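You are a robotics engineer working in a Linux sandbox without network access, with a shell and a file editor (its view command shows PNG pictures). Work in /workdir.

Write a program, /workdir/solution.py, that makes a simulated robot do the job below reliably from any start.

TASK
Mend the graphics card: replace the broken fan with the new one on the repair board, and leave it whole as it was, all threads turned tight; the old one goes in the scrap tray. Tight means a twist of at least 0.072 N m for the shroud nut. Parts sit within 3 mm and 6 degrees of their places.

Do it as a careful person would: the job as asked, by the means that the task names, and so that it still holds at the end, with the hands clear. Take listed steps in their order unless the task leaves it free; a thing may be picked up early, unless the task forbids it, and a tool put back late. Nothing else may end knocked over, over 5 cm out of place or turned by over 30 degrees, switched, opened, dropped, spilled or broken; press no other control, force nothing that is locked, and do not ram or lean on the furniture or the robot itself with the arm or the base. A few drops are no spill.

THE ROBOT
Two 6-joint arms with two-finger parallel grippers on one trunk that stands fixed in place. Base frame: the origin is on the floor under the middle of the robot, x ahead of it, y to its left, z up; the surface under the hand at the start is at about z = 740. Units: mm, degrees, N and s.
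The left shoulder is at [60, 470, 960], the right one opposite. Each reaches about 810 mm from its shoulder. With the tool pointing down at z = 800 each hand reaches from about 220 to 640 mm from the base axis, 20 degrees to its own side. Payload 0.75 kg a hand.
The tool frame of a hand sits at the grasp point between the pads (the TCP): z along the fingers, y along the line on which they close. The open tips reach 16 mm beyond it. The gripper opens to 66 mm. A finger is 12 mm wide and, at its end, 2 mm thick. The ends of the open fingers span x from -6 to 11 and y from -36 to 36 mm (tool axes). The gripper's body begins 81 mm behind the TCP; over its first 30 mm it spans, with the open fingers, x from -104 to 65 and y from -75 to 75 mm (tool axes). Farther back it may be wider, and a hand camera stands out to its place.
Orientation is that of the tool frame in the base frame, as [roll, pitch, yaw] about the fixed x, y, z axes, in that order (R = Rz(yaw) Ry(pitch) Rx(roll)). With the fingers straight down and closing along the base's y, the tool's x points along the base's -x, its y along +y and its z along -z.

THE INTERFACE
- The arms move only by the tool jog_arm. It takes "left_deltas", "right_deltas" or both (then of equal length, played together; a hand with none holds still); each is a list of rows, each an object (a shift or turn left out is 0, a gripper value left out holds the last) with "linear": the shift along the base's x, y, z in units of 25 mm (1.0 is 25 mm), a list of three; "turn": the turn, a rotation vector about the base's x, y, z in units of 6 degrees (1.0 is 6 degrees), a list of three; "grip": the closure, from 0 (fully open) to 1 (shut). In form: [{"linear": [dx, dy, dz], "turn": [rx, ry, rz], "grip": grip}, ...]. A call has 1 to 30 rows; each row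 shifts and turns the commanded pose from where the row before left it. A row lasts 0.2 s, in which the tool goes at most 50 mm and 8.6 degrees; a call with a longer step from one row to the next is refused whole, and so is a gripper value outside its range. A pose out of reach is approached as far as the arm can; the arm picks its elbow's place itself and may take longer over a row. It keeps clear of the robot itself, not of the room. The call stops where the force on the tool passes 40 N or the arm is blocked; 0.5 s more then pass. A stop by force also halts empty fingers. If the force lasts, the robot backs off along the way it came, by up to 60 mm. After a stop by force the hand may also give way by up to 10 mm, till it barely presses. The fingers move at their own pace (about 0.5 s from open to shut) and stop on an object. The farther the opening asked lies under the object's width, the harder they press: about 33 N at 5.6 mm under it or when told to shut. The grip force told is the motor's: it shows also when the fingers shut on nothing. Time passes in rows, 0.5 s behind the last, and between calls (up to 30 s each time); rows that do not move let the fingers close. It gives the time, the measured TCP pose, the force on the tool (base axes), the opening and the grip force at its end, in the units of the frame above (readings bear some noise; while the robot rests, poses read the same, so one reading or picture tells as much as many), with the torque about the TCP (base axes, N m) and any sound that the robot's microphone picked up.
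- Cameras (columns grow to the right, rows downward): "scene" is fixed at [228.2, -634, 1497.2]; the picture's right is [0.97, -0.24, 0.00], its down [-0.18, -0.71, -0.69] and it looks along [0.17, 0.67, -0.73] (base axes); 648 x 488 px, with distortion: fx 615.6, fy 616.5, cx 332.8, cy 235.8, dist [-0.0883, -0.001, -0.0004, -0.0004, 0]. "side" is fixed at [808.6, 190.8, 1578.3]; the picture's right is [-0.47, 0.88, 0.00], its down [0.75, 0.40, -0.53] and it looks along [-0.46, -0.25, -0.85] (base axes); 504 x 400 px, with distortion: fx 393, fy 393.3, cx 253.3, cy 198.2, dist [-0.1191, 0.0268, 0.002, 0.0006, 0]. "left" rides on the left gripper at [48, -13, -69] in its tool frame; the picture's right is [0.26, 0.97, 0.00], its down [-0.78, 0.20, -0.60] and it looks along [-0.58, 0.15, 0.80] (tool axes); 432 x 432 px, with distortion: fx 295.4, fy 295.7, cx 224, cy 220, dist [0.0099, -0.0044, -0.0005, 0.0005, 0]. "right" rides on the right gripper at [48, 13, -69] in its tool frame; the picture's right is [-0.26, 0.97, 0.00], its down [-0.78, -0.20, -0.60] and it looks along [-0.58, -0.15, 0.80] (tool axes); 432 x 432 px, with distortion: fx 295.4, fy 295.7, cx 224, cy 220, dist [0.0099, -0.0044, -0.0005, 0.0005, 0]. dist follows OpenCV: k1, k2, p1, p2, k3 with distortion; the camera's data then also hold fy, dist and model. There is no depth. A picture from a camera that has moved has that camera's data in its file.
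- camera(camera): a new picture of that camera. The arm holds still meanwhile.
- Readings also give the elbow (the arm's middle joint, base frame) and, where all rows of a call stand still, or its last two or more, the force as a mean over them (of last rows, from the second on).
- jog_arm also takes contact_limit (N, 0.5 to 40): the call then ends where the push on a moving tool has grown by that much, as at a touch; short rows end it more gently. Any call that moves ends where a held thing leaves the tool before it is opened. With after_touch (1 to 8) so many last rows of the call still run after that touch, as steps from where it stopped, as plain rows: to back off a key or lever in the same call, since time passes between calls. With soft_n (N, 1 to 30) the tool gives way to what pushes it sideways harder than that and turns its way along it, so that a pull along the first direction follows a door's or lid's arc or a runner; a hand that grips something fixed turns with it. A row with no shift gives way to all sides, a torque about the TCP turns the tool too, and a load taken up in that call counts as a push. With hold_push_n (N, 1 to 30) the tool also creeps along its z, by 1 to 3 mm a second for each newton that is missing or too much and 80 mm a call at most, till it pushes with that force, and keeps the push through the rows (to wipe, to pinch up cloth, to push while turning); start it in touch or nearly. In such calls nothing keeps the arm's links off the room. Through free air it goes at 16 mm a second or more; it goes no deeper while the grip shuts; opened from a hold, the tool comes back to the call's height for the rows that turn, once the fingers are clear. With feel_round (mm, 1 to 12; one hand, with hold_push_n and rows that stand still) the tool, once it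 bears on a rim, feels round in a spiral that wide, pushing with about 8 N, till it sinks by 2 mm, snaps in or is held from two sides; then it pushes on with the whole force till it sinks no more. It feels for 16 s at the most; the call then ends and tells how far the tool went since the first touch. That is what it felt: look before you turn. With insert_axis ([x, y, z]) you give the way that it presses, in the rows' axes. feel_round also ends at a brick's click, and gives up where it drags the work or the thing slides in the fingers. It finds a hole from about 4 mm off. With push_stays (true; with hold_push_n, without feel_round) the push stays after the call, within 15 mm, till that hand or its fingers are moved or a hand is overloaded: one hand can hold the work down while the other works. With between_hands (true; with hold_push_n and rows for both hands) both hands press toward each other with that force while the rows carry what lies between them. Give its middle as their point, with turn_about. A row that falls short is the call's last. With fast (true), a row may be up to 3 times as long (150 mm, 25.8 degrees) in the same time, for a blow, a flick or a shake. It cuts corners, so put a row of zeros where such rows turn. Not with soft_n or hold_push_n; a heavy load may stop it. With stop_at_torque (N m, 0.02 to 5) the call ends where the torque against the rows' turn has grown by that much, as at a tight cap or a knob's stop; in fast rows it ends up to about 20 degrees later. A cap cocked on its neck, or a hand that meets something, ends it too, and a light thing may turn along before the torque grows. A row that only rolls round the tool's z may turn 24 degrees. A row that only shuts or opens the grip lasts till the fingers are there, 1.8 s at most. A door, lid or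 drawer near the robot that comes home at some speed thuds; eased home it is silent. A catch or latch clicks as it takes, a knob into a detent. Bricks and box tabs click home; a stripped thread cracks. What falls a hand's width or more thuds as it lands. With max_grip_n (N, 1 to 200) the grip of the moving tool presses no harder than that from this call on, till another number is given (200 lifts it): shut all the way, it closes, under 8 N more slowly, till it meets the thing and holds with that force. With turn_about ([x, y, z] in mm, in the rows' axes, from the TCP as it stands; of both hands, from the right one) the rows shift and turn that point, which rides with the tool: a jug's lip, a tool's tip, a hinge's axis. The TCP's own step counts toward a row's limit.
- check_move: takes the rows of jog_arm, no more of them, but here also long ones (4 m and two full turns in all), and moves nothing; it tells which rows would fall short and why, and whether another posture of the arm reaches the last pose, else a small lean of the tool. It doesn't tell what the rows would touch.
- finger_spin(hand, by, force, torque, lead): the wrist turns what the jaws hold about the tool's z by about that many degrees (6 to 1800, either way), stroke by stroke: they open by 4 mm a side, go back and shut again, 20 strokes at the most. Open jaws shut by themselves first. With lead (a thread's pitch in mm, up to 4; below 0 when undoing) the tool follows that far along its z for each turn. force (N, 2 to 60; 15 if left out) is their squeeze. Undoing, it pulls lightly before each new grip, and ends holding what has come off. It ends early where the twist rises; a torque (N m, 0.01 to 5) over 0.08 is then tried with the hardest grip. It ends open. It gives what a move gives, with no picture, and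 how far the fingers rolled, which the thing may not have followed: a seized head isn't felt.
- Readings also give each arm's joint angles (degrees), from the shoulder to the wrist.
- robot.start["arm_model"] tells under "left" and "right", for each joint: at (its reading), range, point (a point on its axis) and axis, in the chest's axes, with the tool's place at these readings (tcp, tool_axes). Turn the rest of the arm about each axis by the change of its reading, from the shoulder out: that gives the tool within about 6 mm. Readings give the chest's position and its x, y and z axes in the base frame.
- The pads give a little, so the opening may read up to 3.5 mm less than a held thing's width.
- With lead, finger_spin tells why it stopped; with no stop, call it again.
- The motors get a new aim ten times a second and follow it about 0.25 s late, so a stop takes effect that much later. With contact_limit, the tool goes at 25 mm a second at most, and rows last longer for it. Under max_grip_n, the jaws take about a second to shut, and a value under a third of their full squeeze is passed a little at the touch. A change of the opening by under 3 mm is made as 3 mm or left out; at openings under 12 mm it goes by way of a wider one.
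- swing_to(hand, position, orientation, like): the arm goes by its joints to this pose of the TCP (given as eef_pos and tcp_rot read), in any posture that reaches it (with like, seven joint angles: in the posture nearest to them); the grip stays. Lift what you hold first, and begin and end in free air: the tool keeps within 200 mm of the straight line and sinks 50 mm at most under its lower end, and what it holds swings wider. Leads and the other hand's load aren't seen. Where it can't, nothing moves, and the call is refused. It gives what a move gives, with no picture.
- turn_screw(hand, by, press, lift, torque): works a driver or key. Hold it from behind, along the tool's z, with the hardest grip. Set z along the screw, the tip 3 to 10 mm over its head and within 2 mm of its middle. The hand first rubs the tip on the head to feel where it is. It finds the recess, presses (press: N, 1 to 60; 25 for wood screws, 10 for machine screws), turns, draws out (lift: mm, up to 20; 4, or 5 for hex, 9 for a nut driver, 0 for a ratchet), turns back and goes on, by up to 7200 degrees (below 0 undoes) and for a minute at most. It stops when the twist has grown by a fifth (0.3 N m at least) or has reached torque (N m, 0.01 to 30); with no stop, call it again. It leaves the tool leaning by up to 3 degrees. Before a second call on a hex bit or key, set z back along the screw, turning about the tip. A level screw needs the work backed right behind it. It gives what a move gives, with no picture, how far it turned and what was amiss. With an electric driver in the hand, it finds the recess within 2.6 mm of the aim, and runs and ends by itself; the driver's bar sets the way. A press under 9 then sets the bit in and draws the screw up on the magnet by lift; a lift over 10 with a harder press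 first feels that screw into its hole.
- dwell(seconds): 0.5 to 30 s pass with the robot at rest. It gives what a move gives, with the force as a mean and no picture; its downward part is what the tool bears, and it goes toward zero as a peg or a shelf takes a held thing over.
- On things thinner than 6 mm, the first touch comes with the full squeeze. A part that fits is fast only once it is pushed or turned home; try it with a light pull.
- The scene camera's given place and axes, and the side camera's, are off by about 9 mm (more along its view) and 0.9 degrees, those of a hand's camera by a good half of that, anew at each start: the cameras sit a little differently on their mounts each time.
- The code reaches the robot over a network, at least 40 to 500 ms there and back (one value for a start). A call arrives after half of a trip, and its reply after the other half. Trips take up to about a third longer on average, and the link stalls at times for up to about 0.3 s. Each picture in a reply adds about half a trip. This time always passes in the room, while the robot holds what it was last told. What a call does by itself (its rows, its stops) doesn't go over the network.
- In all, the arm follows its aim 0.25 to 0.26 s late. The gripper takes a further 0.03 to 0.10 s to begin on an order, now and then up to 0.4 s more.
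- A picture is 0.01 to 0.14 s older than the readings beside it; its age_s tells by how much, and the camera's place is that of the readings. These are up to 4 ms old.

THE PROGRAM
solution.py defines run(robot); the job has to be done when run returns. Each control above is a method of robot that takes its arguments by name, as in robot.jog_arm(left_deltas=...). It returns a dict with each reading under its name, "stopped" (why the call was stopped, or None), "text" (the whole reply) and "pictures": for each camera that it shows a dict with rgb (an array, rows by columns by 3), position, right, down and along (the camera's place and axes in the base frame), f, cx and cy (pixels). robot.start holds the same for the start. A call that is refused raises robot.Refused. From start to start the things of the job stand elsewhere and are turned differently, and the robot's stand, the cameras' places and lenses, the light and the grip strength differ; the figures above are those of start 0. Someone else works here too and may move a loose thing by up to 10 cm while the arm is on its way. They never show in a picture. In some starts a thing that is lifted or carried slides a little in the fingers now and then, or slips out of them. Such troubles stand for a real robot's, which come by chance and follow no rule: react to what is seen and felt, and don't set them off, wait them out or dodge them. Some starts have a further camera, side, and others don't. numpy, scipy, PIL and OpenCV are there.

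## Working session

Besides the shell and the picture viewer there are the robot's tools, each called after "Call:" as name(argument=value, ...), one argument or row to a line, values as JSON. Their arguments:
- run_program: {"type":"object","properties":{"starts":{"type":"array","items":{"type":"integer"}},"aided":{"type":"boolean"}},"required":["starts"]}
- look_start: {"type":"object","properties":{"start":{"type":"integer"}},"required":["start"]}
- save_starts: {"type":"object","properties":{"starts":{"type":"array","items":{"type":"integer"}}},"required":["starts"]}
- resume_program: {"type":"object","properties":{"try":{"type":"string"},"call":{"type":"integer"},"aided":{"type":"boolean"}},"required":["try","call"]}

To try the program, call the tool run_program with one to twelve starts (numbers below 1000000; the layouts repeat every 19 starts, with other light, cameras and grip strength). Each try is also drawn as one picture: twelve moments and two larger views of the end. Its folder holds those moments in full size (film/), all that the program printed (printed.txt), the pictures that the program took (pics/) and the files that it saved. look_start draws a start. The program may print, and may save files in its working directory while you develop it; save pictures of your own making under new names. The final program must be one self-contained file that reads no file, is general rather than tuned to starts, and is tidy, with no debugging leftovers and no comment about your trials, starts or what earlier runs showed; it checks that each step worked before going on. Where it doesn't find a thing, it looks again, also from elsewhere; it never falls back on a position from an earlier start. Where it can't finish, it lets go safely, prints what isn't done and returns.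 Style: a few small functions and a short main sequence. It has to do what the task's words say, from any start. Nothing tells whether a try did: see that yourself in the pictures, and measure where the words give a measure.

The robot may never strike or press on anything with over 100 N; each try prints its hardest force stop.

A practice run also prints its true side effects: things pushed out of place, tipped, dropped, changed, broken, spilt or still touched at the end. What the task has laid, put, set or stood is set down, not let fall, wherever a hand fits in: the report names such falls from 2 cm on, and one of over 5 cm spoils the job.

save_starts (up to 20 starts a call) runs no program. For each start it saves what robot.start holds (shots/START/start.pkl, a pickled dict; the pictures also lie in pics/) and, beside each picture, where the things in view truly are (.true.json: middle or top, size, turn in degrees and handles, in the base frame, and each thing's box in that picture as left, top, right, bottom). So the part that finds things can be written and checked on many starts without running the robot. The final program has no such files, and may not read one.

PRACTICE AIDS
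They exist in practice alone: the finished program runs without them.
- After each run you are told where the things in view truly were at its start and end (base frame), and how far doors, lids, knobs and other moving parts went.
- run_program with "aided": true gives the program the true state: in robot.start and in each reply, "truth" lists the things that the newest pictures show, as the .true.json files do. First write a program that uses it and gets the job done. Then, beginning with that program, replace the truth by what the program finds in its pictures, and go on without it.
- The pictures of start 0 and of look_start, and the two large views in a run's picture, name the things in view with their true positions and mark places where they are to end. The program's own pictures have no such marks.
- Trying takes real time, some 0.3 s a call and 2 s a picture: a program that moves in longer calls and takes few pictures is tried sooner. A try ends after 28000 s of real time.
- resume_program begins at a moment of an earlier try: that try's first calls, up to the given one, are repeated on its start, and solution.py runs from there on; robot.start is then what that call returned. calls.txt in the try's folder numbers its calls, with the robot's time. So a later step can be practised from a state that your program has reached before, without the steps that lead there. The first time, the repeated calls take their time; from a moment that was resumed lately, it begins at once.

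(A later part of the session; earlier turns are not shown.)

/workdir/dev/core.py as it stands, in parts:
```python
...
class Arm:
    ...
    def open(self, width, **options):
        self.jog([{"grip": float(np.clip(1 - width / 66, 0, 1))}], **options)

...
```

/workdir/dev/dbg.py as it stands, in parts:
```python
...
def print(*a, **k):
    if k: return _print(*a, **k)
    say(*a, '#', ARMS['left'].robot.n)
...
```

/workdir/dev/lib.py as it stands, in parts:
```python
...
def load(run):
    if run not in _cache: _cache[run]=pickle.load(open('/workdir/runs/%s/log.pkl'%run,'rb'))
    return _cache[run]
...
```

```bash
cd /workdir; awk '/STEP 3/,/STEP 4/' runs/021_start11/log.txt | tail -14 | cut -c1-220; echo ...; awk '/STEP 4/,/STEP 7/' runs/021_start11/log.txt | cut -c1-220 | grep -v "locate.*True"; echo ...; awk '/STEP 9/,/not where/' runs/021_start11/log.txt | cut -c1-220
```

```text
rolled right # 178 tool [  0.05 -69.55  65.58] roll -164.3 w 14.4 F [-0.9, 0.2, 6.5] 0.05 [(293, 104, 758, -168, 0), (293, -97, 803, 87, 0)]
rolled right # 185 tool [  1.12 -68.68  67.08] roll -164.6 w 14.4 F [-0.5, -1.1, 4.2] -0.01 [(293, 104, 758, -168, 0), (293, -97, 803, 57, 0)]
rolled right # 193 tool [  0.02 -69.23  66.89] roll -28.1 w 14.4 F [-1.1, -1.9, 2.3] 0.0 [(293, 104, 758, -168, 0), (293, -97, 803, -110, 0)]
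rolled right # 194 tool [ -0.39 -69.02  66.9 ] roll -29.7 w 14.4 F [-2.3, -4.1, 1.0] 0.03 [(293, 104, 758, -168, 0), (292, -97, 803, -108, 0)]
  held  right nut # 196 0.47 by [ 0.1  -0.36 -0.06 -1.59  0.   -0.  ] [(293, 104, 758, -168, 0), (293, -97, 811, -108, 0)]
  refit shroud # 196 0.71 by [ 0.95 -0.29  0.11  0.12  0.22  0.01] at [ 0.95 -0.29 28.11] [(293, -28, 783, -90, 0)]
  held  right nut # 198 0.56 by [ 0.07  0.08 -0.02  0.06  0.1   0.  ] [(293, 104, 758, -168, 0), (293, -98, 813, -108, 0)]
  locate right # 198 True 62 1.00 1 jump [-0.82  0.55  0.02 -0.03  0.01  0.04]
  held  right nut # 202 0.26 by [-0.02 -0.04 -0.01  0.03 -0.02 -0.  ] [(293, 104, 758, -168, 0), (292, -158, 804, -109, 2)]
  locate right # 202 True 91 1.00 1 jump [-1.81  0.21 -0.15 -0.07  0.02  0.02]
pressed right # 204 load [  -0.23 -130.44   -1.42    0.13   -0.21    0.31] roll -35.7 w 14.4 F [-1.0, -1.6, 11.7] -0.09 [(293, 104, 758, -168, 0), (293, -159, 758, -108, 0)]
  locate right # 208 True 155 1.00 1 jump [-0.1  -1.24  1.26 -0.07  0.01  0.06]
  refit right nut # 208 0.67 by [ 0.15  0.02  0.25  0.19  1.07 -0.  ] at [  -0.08 -130.42   -1.17] [(293, 104, 758, -168, 0), (293, -159, 758, -108, 0)]
STEP 4 take_off shroud # 210 t 298.0 cpu 13
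...
STEP 4 take_off shroud # 210 t 298.0 cpu 13
  refit shroud # 213 1.00 by [-0.02 -0.03  0.12 -0.13  0.04 -0.01] at [-0.02 -0.03 28.12] [(293, -28, 783, -90, 0)]
  refit shroud # 215 0.99 by [ 0.   -0.   -0.04  0.12  0.02  0.04] at [-0.02 -0.04 28.08] [(293, -28, 783, -90, 0)]
  refit shroud # 219 0.96 by [ 0.01 -0.   -0.02  0.04 -0.01  0.01] at [-0.01 -0.04 28.07] [(293, -28, 783, -90, 0)]
  held  shroud # 221 0.98 by [ 0.35  0.13  0.11  0.13  0.14 -0.1 ] [(294, -28, 783, -90, 0)]
  held  shroud # 224 0.92 by [-0.04 -0.05  0.04 -0.13  0.3  -0.05] [(294, -28, 810, -90, 0)]
  held  shroud # 228 1.00 by [ 0.03 -0.05 -0.02  0.12 -0.3   0.01] [(389, -29, 799, -90, 1)]
  locate right # 228 False 5 0.83 1 jump [0. 0. 0. 0. 0. 0.]
pressed right # 230 load [94.9  -0.63 -0.68 -0.05 -0.1   0.13] roll -34.3 w 57.4 F [1.0, 0.8, 8.9] -0.01 [(389, -29, 755, -90, 0)]
  locate right # 234 False 0 0.00 7 jump [0. 0. 0. 0. 0. 0.]
  refit shroud # 234 1.00 by [ 0.05  0.11 -0.1  -0.01 -0.12 -0.02] at [94.95 -0.52 -0.79] [(389, -29, 754, -90, 0)]
STEP 5 scrap broken fan # 236 t 326.6 cpu 15
  refit broken fan # 239 0.57 by [-0.07 -0.19  0.53  0.29 -0.06  0.38] at [-0.07 30.81 26.53] [(293, 3, 780, -90, 0)]
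  refit broken fan # 241 0.56 by [ 0.02 -0.07  0.01  0.28 -0.05 -0.58] at [-0.05 30.74 26.54] [(293, 3, 780, -90, 0)]
  refit broken fan # 248 0.59 by [ 0.05  0.05 -0.23  0.1  -0.02  0.05] at [ 0.01 30.8  26.31] [(293, 3, 780, -90, 0)]
  held  broken fan # 250 0.65 by [-0.28 -0.18  0.15 -0.01 -0.09  0.05] [(293, 3, 780, -90, 0)]
  held  broken fan # 253 0.84 by [ 0.05 -0.01 -0.14 -0.58 -0.07 -0.24] [(294, 5, 810, -90, 0)]
  held  broken fan # 260 0.89 by [ 0.03  0.24 -0.34  0.24 -0.1  -0.01] [(362, -261, 800, -90, 0)]
  held  broken fan # 261 0.90 by [ 0.01  0.02 -0.06 -0.05 -0.06 -0.06] [(362, -261, 800, -90, 0)]
  refit scrap tray # 261 0.98 by [-8.23 -1.58  0.16  0.36  0.06  0.02] at [  60.41 -235.81    0.08] [(353, -263, 760, -90, 0)]
pressed right # 263 load [  60.95 -235.52    3.64   -0.03   -0.02   -0.19] roll -53.3 w 49.0 F [-2.3, -0.5, 12.1] -0.03 [(354, -263, 758, -90, 0)]
  locate right # 267 False 111 0.50 7 jump [0. 0. 0. 0. 0. 0.]
  refit broken fan # 267 0.90 by [ 0.37 -0.23  0.63 -0.41 -0.44 -0.07] at [  61.32 -235.75    4.27] [(354, -263, 758, -90, 0)]
STEP 6 install new fan # 269 t 362.8 cpu 18
  refit new fan # 273 0.26 by [ 1.68 -5.37 -0.07 -0.07  0.1   0.63] at [ 26.75 200.53  -0.35] [(336, 174, 754, -84, 0), (294, -59, 780, -90, 0)]
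the new fan is not where it was # 273
  refit new fan # 279 0.96 by [ 0.21 -1.49 -1.21  1.08  0.14  1.18] at [ 42.34 202.54  -1.21] [(336, 174, 754, -84, 0), (294, -59, 780, -90, 0)]
  refit new fan # 281 0.97 by [ 0.34  0.24  1.57 -0.56 -0.16  0.25] at [ 42.66 202.78   0.36] [(336, 174, 754, -84, 0), (294, -59, 780, -90, 0)]
  refit new fan # 284 0.97 by [-0.25  0.16  0.64  0.11 -0.   -0.04] at [ 42.4  202.91   1.  ] [(336, 174, 754, -84, 0), (294, -59, 780, -90, 0)]
  refit new fan # 286 0.98 by [ 0.33 -0.89 -0.64 -0.    0.09 -0.15] at [ 42.82 202.07   0.35] [(336, 174, 754, -84, 0), (294, -59, 780, -90, 0)]
  locate left # 289 False 0 0.00 7 jump [0. 0. 0. 0. 0. 0.]
  refit new fan # 289 0.90 by [ 0.06 -0.49 -0.31 -0.02 -0.06  0.06] at [ 42.94 201.59   0.04] [(336, 174, 754, -84, 0), (294, -59, 780, -90, 0)]
  held  new fan # 291 0.93 by [ 2.21 -1.09  1.48 -0.49  0.38  0.13] [(338, 173, 755, -83, 0), (294, -59, 780, -90, 0)]
  held  new fan # 294 0.90 by [ 0.06 -0.13 -0.16 -0.06 -0.02  0.09] [(339, 172, 797, -84, 0), (294, -59, 780, -90, 0)]
  held  new fan # 299 0.77 by [-0.09  0.1   0.25 -0.04  0.35 -0.02] [(292, 3, 798, -90, 1), (294, -59, 780, -90, 0)]
  held  new fan # 302 0.72 by [-0.03 -0.08 -0.02 -0.26  0.2  -0.11] [(293, 4, 788, -90, 0), (294, -59, 780, -90, 0)]
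pressed left # 308 load [-0.49 30.72 25.92  0.11  0.03 -0.09] roll 33.3 w 49.0 F [-1.9, 2.8, 10.0] 0.01 [(293, 3, 780, -90, 0), (294, -59, 780, -90, 0)]
  held  new fan # 309 0.66 by [-0.02  0.02  0.21 -0.29  0.15 -0.02] [(293, 3, 780, -90, 0), (294, -59, 780, -90, 0)]
  refit new fan # 313 0.78 by [ 0.09  0.04 -0.12  0.46 -0.08  0.31] at [-0.08 30.76 26.06] [(293, 3, 780, -90, 0), (294, -59, 780, -90, 0)]
STEP 7 install shroud # 315 t 410.8 cpu 22
...
STEP 9 tighten left nut # 376 t 481.0 cpu 26
  locate left # 379 True 106 0.95 1 jump [ 0.1  -0.27  0.07 -0.   -0.01 -0.05]
  locate left # 381 True 95 0.95 1 jump [-0.03  0.15 -0.11  0.02  0.01  0.03]
rolled left # 388 tool [-1.65 69.3  64.53] roll 164.3 w 14.4 F [3.3, -3.9, 1.9] 0.09 [(293, 42, 803, -140, 0), (293, -159, 758, -108, 0)]
rolled left # 396 tool [-0.57 67.83 67.95] roll 164.6 w 14.4 F [-0.4, -0.9, -0.1] 0.0 [(293, 42, 802, -111, 1), (293, -159, 758, -108, 0)]
rolled left # 406 tool [-1.18 68.21 66.23] roll 164.8 w 14.4 F [-1.9, 3.0, 0.4] -0.03 [(293, 41, 802, -82, 0), (293, -159, 758, -108, 0)]
rolled left # 413 tool [-1.06 68.51 65.23] roll 164.7 w 14.4 F [-0.1, -0.5, -1.5] -0.02 [(293, 41, 801, -53, 0), (293, -159, 758, -108, 0)]
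rolled left # 420 tool [-1.18 68.31 65.53] roll 164.5 w 14.4 F [2.1, -1.8, 0.6] -0.02 [(293, 41, 801, -23, 1), (293, -159, 758, -108, 0)]
rolled left # 428 tool [-1.49 68.69 64.01] roll 164.5 w 14.4 F [1.3, -2.6, -0.7] 0.02 [(293, 42, 800, 7, 0), (293, -159, 758, -108, 0)]
  # 436 jog_arm {'stop_at_torque': 0.08} ['stopped in row 14 (left hand): the held thing left the tool; the commanded pose is now the measured one']
rolled left # 436 tool [ 7.48 64.58 69.29] roll 164.2 w 0.0 F [-2.5, 2.7, 0.6] 0.03 [(290, 44, 803, -166, 7), (293, -159, 758, -108, 0)]
rolled left # 448 tool [ 5.03 72.8  67.45] roll 44.2 w 13.3 F [2.0, -0.6, -1.0] 0.1 [(298, 40, 806, -177, 3), (293, -159, 758, -108, 0)]
  # 460 jog_arm {'stop_at_torque': 0.08} ['stopped in row 5 (left hand): the torque grew by the amount asked; the commanded pose is now the measured one']
rolled left # 460 tool [ 4.16 71.02 63.75] roll -93.2 w 14.4 F [3.3, -4.5, -1.4] -0.05 [(293, 40, 802, -175, 1), (293, -159, 758, -108, 0)]
  # 471 jog_arm {'stop_at_torque': 0.12} ['stopped in row 9 (left hand): the torque grew by the amount asked; the commanded pose is now the measured one']
rolled left # 471 tool [-0.36 68.75 65.05] roll 20.4 w 14.4 F [1.9, -2.8, 0.1] -0.03 [(293, 41, 800, -176, 0), (293, -159, 758, -108, 0)]
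  locate left # 475 True 106 0.95 1 jump [ 0.27  0.36  0.17  0.   -0.01  0.27]
  refit left nut # 475 0.61 by [ 0.16  0.03 -3.8  -0.12  0.14  0.  ] at [-0.24 69.72 42.77] [(293, 41, 799, -176, 0), (293, -159, 758, -108, 0)]
STEP 10 install right nut # 475 t 632.3 cpu 27
  locate right # 479 True 143 0.97 1 jump [ 0.76  0.14 -0.1  -0.06 -0.    0.14]
  refit right nut # 479 0.70 by [ 0.8  -0.64  0.2   0.08  0.02 -0.  ] at [   0.72 -131.06   -0.98] [(293, 41, 799, -176, 0), (293, -159, 758, -108, 0)]
  locate right # 482 True 125 0.99 1 jump [ 0.46 -0.47  0.16  0.05 -0.02 -0.02]
  refit right nut # 482 0.00 by [ 0.  0. -0. -0. -0.  0.] at [   0.72 -131.06   -0.98] [(293, 41, 799, -176, 0), (209, -163, 756, -75, 90)]
the right nut is not where it was # 482
```

```bash
cd /workdir && python3 - <<'E'
import pickle
for run in ('021_start11','021_start4','021_start2','021_start0'):
    LOG,STATE=pickle.load(open('runs/%s/log.pkl'%run,'rb'))
    print(run, LOG[1][2].keys() if run=='021_start11' else '')
    prev={}
    for n,(name,k,r) in enumerate(LOG):
        T=r.get('truth') or []
        nuts=[(tuple(int(v) for v in t['centre']),t['tilt']) for t in T if t['name']=='shroud nut']
        if run=='021_start11' and 200<n<490 and len(nuts)==2:
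            key=nuts[1]
            if prev.get('n') is None or max(abs(a-b) for a,b in zip(key[0],prev['n'][0]))>1: print(n,name,key,r.get('right_eef_pos'),r.get('left_eef_pos'))
            prev['n']=key
print([t for t in T if t['name']=='shroud nut'])
E
```

```text
021_start11 dict_keys(['stopped', 'text', 'time', 'left_eef_pos', 'left_tcp_rot', 'left_ft_force', 'left_wrist_torque', 'left_width', 'left_grasp_force', 'left_joint angles', 'left_elbow', 'right_eef_pos', 'right_tcp_rot', 'right_ft_force', 'right_wrist_torque', 'right_width', 'right_grasp_force', 'right_joint angles', 'right_elbow', 'chest position', 'chest axes', 'truth', 'pictures'])
201 jog_arm ((292, -158, 804), 2) [289.4, -151.4, 814.1] [317.5, 326.1, 950.8]
203 jog_arm ((294, -159, 765), 2) [290.7, -151.9, 775.0] [317.5, 326.1, 950.8]
204 jog_arm ((293, -159, 758), 0) [289.7, -152.5, 767.9] [317.5, 326.1, 950.8]
480 jog_arm ((209, -163, 756), 90) [293.4, -149.5, 791.9] [315.0, 327.2, 950.5]
021_start4 
021_start2 
021_start0 
[{'name': 'shroud nut', 'centre': [443.0, 41.0, 799.0], 'size': [16.0, 16.0, 20.0], 'yaw': 171.0, 'tilt': 0, 'foot_top_z': [789.0, 809.0]}, {'name': 'shroud nut', 'centre': [443.0, -97.0, 799.0], 'size': [16.0, 16.0, 20.0], 'yaw': -121.0, 'tilt': 0, 'foot_top_z': [789.0, 809.0]}]
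```

```bash
cd /workdir && for r in 4 2 0; do echo "=== $r"; awk '/STEP 9/,/STEP 10/' runs/021_start$r/log.txt | grep -E "rolled|#.*jog|refit|stopped" | tail -8 | cut -c1-190; awk '/STEP 11/,/STEP 12/' runs/021_start$r/log.txt | grep -E "rolled|#.*jog|refit|stopped" | tail -$([ $r = 0 ] && echo 8 || echo 14) | cut -c1-190; done; awk '/STEP 1 /,/STEP 2/' runs/021_start11/log.txt | cut -c1-190;  awk '/STEP 8/,/STEP 9/' runs/021_start4/log.txt | grep -v locate | cut -c1-190
```

```text
=== 4
rolled left # 467 tool [-0.07 68.95 63.99] roll 164.8 w 14.5 F [-1.7, 1.1, -1.4] -0.02 [(393, 141, 801, -71, 0), (318, 0, 758, -169, 0)]
rolled left # 474 tool [ 0.6  68.69 65.24] roll 164.6 w 14.5 F [-0.9, 0.9, -1.0] -0.03 [(392, 141, 800, -41, 0), (318, 0, 758, -169, 0)]
rolled left # 481 tool [-0.53 69.04 61.92] roll 164.5 w 14.5 F [3.3, -3.1, -1.0] -0.04 [(392, 141, 800, -11, 0), (318, 0, 758, -169, 0)]
  # 488 jog_arm {'stop_at_torque': 0.08} ['stopped in row 10 (left hand): the torque grew by the amount asked; the commanded pose is now the measured one']
rolled left # 488 tool [ 1.11 69.27 65.85] roll 28.7 w 14.5 F [0.7, 0.6, 0.3] 0.01 [(393, 141, 800, 160, 0), (318, 0, 758, -169, 0)]
  # 498 jog_arm {'stop_at_torque': 0.12} ['stopped in row 14 (left hand): the torque grew by the amount asked; the commanded pose is now the measured one']
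rolled left # 498 tool [ 1.31 70.12 64.38] roll 38.3 w 14.0 F [0.6, -2.1, 0.5] -0.14 [(393, 141, 799, 150, 0), (318, 0, 758, -169, 0)]
  refit left nut # 502 0.61 by [ 0.47  0.24 -3.98 -0.2   0.36  0.  ] at [ 1.21 70.08 42.98] [(393, 141, 799, 150, 0), (318, 0, 758, -169, 0)]
rolled left # 567 tool [  1.26 -67.57  72.58] roll 165.2 w 14.5 F [-5.3, 8.4, -0.7] 0.03 [(393, 142, 800, 150, 2), (393, 4, 807, -137, 2)]
rolled left # 575 tool [  0.29 -66.63  65.22] roll 165.1 w 13.0 F [-9.1, 12.6, -0.1] 0.01 [(392, 143, 800, 150, 2), (392, 5, 809, -110, 2)]
rolled left # 584 tool [  1.99 -68.61  73.72] roll 165.0 w 14.5 F [-4.6, 6.0, -0.2] 0.01 [(393, 142, 800, 150, 2), (393, 4, 806, -81, 2)]
rolled left # 594 tool [  1.2  -68.17  68.08] roll 164.7 w 14.5 F [-7.2, 9.3, -0.9] 0.05 [(393, 141, 800, 150, 1), (393, 3, 804, -51, 1)]
rolled left # 602 tool [ -2.23 -66.03  64.37] roll 165.3 w 14.5 F [-8.0, 9.4, 0.1] 0.04 [(392, 142, 800, 150, 2), (392, 4, 803, -21, 2)]
rolled left # 610 tool [  0.42 -68.48  63.22] roll 164.9 w 14.5 F [-8.7, 11.9, -1.0] 0.05 [(392, 142, 800, 150, 1), (392, 4, 801, 9, 1)]
  # 613 jog_arm {} ['stopped in row 7 (left hand): the arm was blocked (hand on something outside); the commanded pose is now the measured one']
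rolled left # 628 tool [  1.24 -69.13  63.94] roll 165.6 w 14.5 F [-0.2, -0.1, 1.8] -0.01 [(393, 141, 799, 150, 0), (393, 3, 799, -79, 0)]
  # 641 jog_arm {'stop_at_torque': 0.08} ['stopped in row 5 (left hand): the torque grew by the amount asked; the commanded pose is now the measured one']
rolled left # 641 tool [  2.02 -68.17  65.85] roll -73.4 w 14.5 F [0.0, -0.1, -1.0] 0.0 [(393, 142, 799, 150, 0), (392, 4, 800, -170, 0)]
  # 652 jog_arm {'stop_at_torque': 0.12} ['stopped in row 6 (left hand): the torque grew by the amount asked; the commanded pose is now the measured one']
rolled left # 652 tool [ -0.07 -66.66  62.44] roll 14.5 w 14.2 F [0.0, 0.1, -1.4] -0.1 [(393, 142, 800, 150, 1), (392, 4, 801, -171, 1)]
  refit right nut # 656 0.71 by [ 0.46  0.26 -3.76 -0.27  0.41  0.  ] at [  1.72 -69.65  41.41] [(393, 141, 799, 150, 0), (393, 3, 799, -171, 0)]
=== 2
rolled right # 416 tool [-1.1  68.9  63.12] roll 164.5 w 14.5 F [2.5, 5.1, 0.8] 0.0 [(343, -60, 801, 28, 0), (342, -260, 758, -107, 0)]
rolled right # 423 tool [-0.32 70.37 65.3 ] roll 164.0 w 14.5 F [2.7, 3.6, 3.3] 0.03 [(343, -60, 800, 59, 0), (342, -260, 758, -107, 0)]
rolled right # 430 tool [-0.91 68.7  62.51] roll 164.3 w 14.5 F [-0.4, -1.2, 0.2] 0.04 [(343, -60, 800, 92, 0), (342, -260, 758, -107, 0)]
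  # 438 jog_arm {'stop_at_torque': 0.08} ['stopped in row 13 (right hand): the held thing left the tool; the commanded pose is now the measured one']
rolled right # 438 tool [-11.92  77.63  65.79] roll 104.1 w 0.0 F [-2.0, -1.7, -1.4] -0.03 [(343, -59, 799, -112, 0), (342, -260, 758, -107, 0)]
  # 455 jog_arm {'stop_at_torque': 0.12} ['stopped in row 4 (right hand): the torque grew by the amount asked; the commanded pose is now the measured one']
rolled right # 455 tool [-0.53 69.61 62.91] roll 7.4 w 14.5 F [-4.8, -4.9, -0.2] 0.02 [(344, -58, 799, -112, 0), (342, -260, 758, -107, 0)]
  refit left nut # 459 0.88 by [-0.13  0.08 -3.46 -0.12 -0.01 -0.  ] at [-0.79 68.18 43.14] [(344, -58, 799, -112, 0), (342, -260, 758, -107, 0)]
rolled right # 527 tool [ -2.07 -69.26  66.44] roll 166.0 w 14.5 F [-0.4, 0.4, 0.3] -0.01 [(343, -59, 800, -112, 1), (342, -197, 803, -45, 1)]
rolled right # 534 tool [ -1.47 -68.76  65.03] roll 165.5 w 14.5 F [-0.5, -0.7, -0.1] 0.09 [(343, -59, 800, -112, 1), (343, -197, 802, -15, 1)]
rolled right # 541 tool [ -1.09 -67.23  64.32] roll 165.6 w 14.5 F [-0.8, 0.0, -1.1] 0.02 [(343, -59, 800, -112, 1), (342, -197, 802, 15, 1)]
rolled right # 549 tool [ -0.49 -66.41  64.53] roll 165.4 w 14.5 F [1.3, 1.4, 0.2] 0.02 [(343, -59, 800, -112, 1), (342, -197, 801, 47, 1)]
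rolled right # 557 tool [ -2.17 -68.72  63.32] roll 166.0 w 14.5 F [-3.9, -3.3, -0.9] 0.02 [(342, -59, 800, -112, 2), (342, -197, 801, 76, 2)]
  # 565 jog_arm {'stop_at_torque': 0.08} ['stopped in row 15 (right hand): the held thing left the tool; the commanded pose is now the measured one']
rolled right # 565 tool [ -2.43 -61.96  67.24] roll 152.7 w 0.0 F [-0.6, 1.1, 1.5] 0.05 [(343, -68, 825, -113, 10), (343, -204, 801, -117, 10)]
  # 570 jog_arm {} ['stopped in row 6 (right hand): the force on the tool passed its limit at 44 N (the readings are from after the stop); the commanded pose is now the measured one']
the right arm was stopped: stopped in row 6 (right hand): the force on the tool passed its limit at 44 N (the readings are from after the stop); the commanded pose is now the measured one # 
  # 594 jog_arm {'stop_at_torque': 0.08} ['stopped in row 3 (right hand): the torque grew by the amount asked; the commanded pose is now the measured one']
rolled right # 594 tool [ -0.79 -69.22  68.69] roll -148.0 w 14.5 F [-0.8, -1.4, -0.4] -0.03 [(344, -59, 799, -112, 0), (344, -197, 799, -98, 0)]
  # 605 jog_arm {'stop_at_torque': 0.12} ['stopped in row 10 (right hand): the torque grew by the amount asked; the commanded pose is now the measured one']
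rolled right # 605 tool [  0.28 -68.63  67.19] roll 24.4 w 14.5 F [-1.1, -0.5, -0.2] -0.09 [(345, -59, 799, -113, 0), (344, -197, 799, -111, 0)]
  refit right nut # 609 0.67 by [-0.12 -0.08 -3.09  0.25 -0.16 -0.  ] at [ -0.22 -69.22  42.22] [(345, -59, 799, -113, 0), (344, -197, 799, -111, 0)]
=== 0
rolled left # 412 tool [-1.56 68.95 61.86] roll 164.6 w 14.6 F [-4.4, 5.4, 1.7] 0.01 [(443, 42, 801, -51, 0), (443, -156, 758, -90, 0)]
rolled left # 419 tool [-1.06 68.46 62.95] roll 164.3 w 14.6 F [1.6, -0.6, 0.9] 0.0 [(443, 41, 801, -19, 1), (443, -156, 758, -90, 0)]
rolled left # 427 tool [-0.16 68.57 64.42] roll 164.7 w 14.5 F [-5.6, 6.4, 0.1] -0.01 [(443, 42, 800, 11, 0), (443, -156, 758, -90, 0)]
  # 434 jog_arm {'stop_at_torque': 0.08} ['stopped in row 14 (left hand): the torque grew by the amount asked; the commanded pose is now the measured one']
rolled left # 434 tool [10.05 74.7  65.3 ] roll 102.0 w 2.4 F [4.6, -1.8, 0.7] 0.04 [(441, 41, 800, 171, 2), (443, -156, 758, -90, 0)]
  # 446 jog_arm {'stop_at_torque': 0.12} ['stopped in row 4 (left hand): the torque grew by the amount asked; the commanded pose is now the measured one']
rolled left # 446 tool [ 1.12 65.96 71.04] roll 6.0 w 14.3 F [-5.2, 7.1, -1.8] -0.06 [(444, 40, 805, 171, 2), (443, -156, 758, -90, 0)]
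  refit left nut # 452 0.66 by [ 0.15  0.02 -3.81 -0.08  0.18  0.  ] at [ 0.26 69.23 42.97] [(443, 41, 799, 171, 0), (443, -156, 758, -90, 0)]
rolled right # 542 tool [ -0.71 -69.75  64.57] roll 164.6 w 14.6 F [-4.5, -4.5, -3.3] 0.01 [(442, 41, 799, 171, 0), (442, -97, 801, 14, 0)]
rolled right # 549 tool [ -0.09 -69.16  63.09] roll 164.5 w 14.6 F [-0.8, 0.1, -1.1] -0.03 [(443, 41, 799, 171, 0), (443, -97, 800, 44, 0)]
rolled right # 556 tool [ -0.1  -68.47  63.69] roll 164.7 w 14.6 F [-3.0, -3.0, -2.7] 0.0 [(442, 41, 799, 171, 0), (442, -97, 800, 74, 0)]
  # 563 jog_arm {'stop_at_torque': 0.08} ['stopped in row 10 (right hand): the torque grew by the amount asked; the commanded pose is now the measured one']
rolled right # 563 tool [ -0.96 -69.56  62.63] roll 22.8 w 14.5 F [-6.5, -4.1, -1.3] -0.11 [(443, 41, 799, 171, 0), (443, -97, 799, -117, 0)]
  # 576 jog_arm {'stop_at_torque': 0.12} ['stopped in row 3 (right hand): the torque grew by the amount asked; the commanded pose is now the measured one']
rolled right # 576 tool [ -1.39 -70.14  62.07] roll 4.0 w 14.3 F [-4.9, -4.1, -1.1] -0.06 [(443, 41, 799, 171, 0), (443, -97, 800, -121, 0)]
  refit right nut # 580 0.72 by [-0.02 -0.15 -3.44  0.15  0.02 -0.  ] at [  0.12 -69.81  40.69] [(443, 41, 799, 171, 0), (443, -97, 799, -121, 0)]
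STEP 1 survey # 10 t 8.8 cpu 1
  refit shroud # 13 0.99 by [-1.23  0.27 -0.34  1.78  2.09  0.28] at [-71.18  -9.58  27.66] [(293, -28, 783, -90, 0)]
  refit shroud # 15 0.99 by [ 3.42 -7.51 -0.42  0.33 -0.57  0.11] at [-68.68 -17.41  26.88] [(293, -28, 783, -90, 0)]
  locate left # 16 True 172 0.99 1 jump [-1.15  5.64  0.24 -1.89 -0.58  0.13]
  locate left # 18 True 166 0.97 1 jump [-1.72 -2.12 -0.18  0.13 -0.64 -0.13]
  refit shroud # 22 0.94 by [-1.31  0.52 -4.   -0.59 -2.01 -0.93] at [-60.31 -21.48  24.  ] [(293, -28, 783, -90, 0)]
  refit shroud # 24 0.98 by [-1.17  0.64  2.17  0.65 -0.56  0.41] at [-61.54 -20.8   26.11] [(293, -28, 783, -90, 0)]
  locate right # 25 True 179 0.98 1 jump [ 4.36 -0.22  1.52 -0.04  1.69 -0.04]
  locate right # 27 True 167 0.97 1 jump [ 2.99  0.61  0.04 -0.16  0.87 -0.13]
  refit scrap tray # 32 1.00 by [ 1.01  1.08 -0.75 -0.88 -1.36 -0.23] at [  69.01 -234.92   -0.75] [(353, -263, 760, -90, 0)]
  refit scrap tray # 34 1.00 by [-0.36  0.67  0.73  0.12  0.89  0.17] at [  68.64 -234.24   -0.03] [(353, -263, 760, -90, 0)]
  refit new fan # 38 0.93 by [ 0.35 -1.18 -1.33  1.34  0.18  1.09] at [ 19.45 205.86  -1.33] [(336, 174, 754, -84, 0), (293, -59, 780, -90, 0)]
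  refit new fan # 40 0.97 by [ 4.98 -0.68  1.15 -0.63 -0.26  0.18] at [ 24.49 205.69  -0.22] [(336, 174, 754, -84, 0), (293, -59, 780, -90, 0)]
STEP 2 take_off left nut # 40 t 44.7 cpu 11
STEP 8 install left nut # 373 t 544.1 cpu 20
  refit left nut # 377 0.70 by [-1.25 -0.39  0.03 -0.02 -0.05 -0.  ] at [ -0.16 128.9   -0.21] [(394, 201, 758, 164, 0), (318, 0, 758, -169, 0)]
  refit left nut # 379 0.68 by [ 0.12  0.28  0.25 -0.03 -0.05 -0.  ] at [ -0.04 129.18   0.04] [(394, 201, 758, 164, 0), (318, 0, 758, -169, 0)]
  refit left nut # 381 0.70 by [-0.07 -0.38 -0.16  0.01 -0.05  0.  ] at [ -0.12 128.81  -0.11] [(394, 201, 758, 164, 0), (318, 0, 758, -169, 0)]
  held  left nut # 383 0.54 by [ 0.65 -0.11  0.49  0.04  0.3   0.  ] [(394, 201, 758, 165, 1), (318, 0, 758, -169, 0)]
  held  left nut # 386 0.50 by [-0.17 -0.14  0.07 -0.18 -0.04  0.  ] [(394, 200, 803, 165, 1), (318, 0, 758, -169, 0)]
  held  left nut # 390 0.57 by [ 0.19  0.55 -0.16  1.36 -0.16 -0.  ] [(392, 141, 812, 165, 0), (318, 0, 758, -169, 0)]
  held  left nut # 392 0.58 by [ 0.03  0.03  0.    0.17 -0.19 -0.  ] [(393, 141, 809, 165, 1), (318, 0, 758, -169, 0)]
pressed left # 398 load [-0.25 69.61 45.86 -0.03 -0.13 -0.05] roll 48.4 w 14.5 F [-1.1, 1.9, 12.0] -0.05 [(393, 141, 803, 165, 0), (318, 0, 758, -169, 0)]
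  held  left nut # 399 0.57 by [-0.21  0.54  0.58  1.04  0.    0.  ] [(393, 141, 803, 165, 0), (318, 0, 758, -169, 0)]
  refit left nut # 403 0.62 by [ 0.04 -0.05  0.55 -0.28 -0.14 -0.  ] at [-0.34 70.21 47.12] [(393, 141, 803, 165, 0), (318, 0, 758, -169, 0)]
the left nut is not seated # 405
  refit left nut # 411 0.72 by [ 0.04 -0.16  0.37 -0.09 -0.19 -0.  ] at [-0.3  70.05 47.49] [(393, 141, 803, 165, 0), (318, 0, 758, -169, 0)]
  refit left nut # 413 0.61 by [-0.12  0.23 -0.08  0.2   0.03  0.  ] at [-0.42 70.28 47.41] [(393, 141, 803, 165, 0), (318, 0, 758, -169, 0)]
  refit left nut # 415 0.53 by [-0.1   0.16 -0.08  0.12  0.15  0.  ] at [-0.52 70.44 47.33] [(393, 141, 803, 165, 0), (318, 0, 758, -169, 0)]
  held  left nut # 417 0.53 by [-0.32 -0.06 -0.33 -0.2  -0.15  0.  ] [(393, 141, 803, 165, 0), (318, 0, 758, -169, 0)]
  held  left nut # 420 0.51 by [ 0.14  0.12  0.05 -0.14 -0.26  0.  ] [(393, 141, 813, 166, 1), (318, 0, 758, -169, 0)]
  held  left nut # 422 0.51 by [ 0.11 -0.08  0.03 -0.22 -0.25  0.  ] [(394, 140, 812, 166, 1), (318, 0, 758, -169, 0)]
  held  left nut # 424 0.46 by [-0.12  0.   -0.16  0.29 -0.16 -0.  ] [(391, 141, 810, 166, 1), (318, 0, 758, -169, 0)]
pressed left # 426 load [-0.03 69.97 46.55  0.14  0.01  0.27] roll 46.6 w 14.5 F [-1.4, 1.9, 10.4] 0.03 [(393, 141, 803, 166, 0), (318, 0, 758, -169, 0)]
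  held  left nut # 427 0.47 by [ 0.02  0.12 -0.04  0.81 -0.19 -0.  ] [(393, 141, 803, 166, 0), (318, 0, 758, -169, 0)]
  refit left nut # 431 0.60 by [ 0.1   0.11  0.01 -0.01 -0.1  -0.  ] at [ 0.71 69.77 46.95] [(393, 141, 803, 166, 0), (318, 0, 758, -169, 0)]
STEP 9 tighten left nut # 433 t 613.4 cpu 24
```

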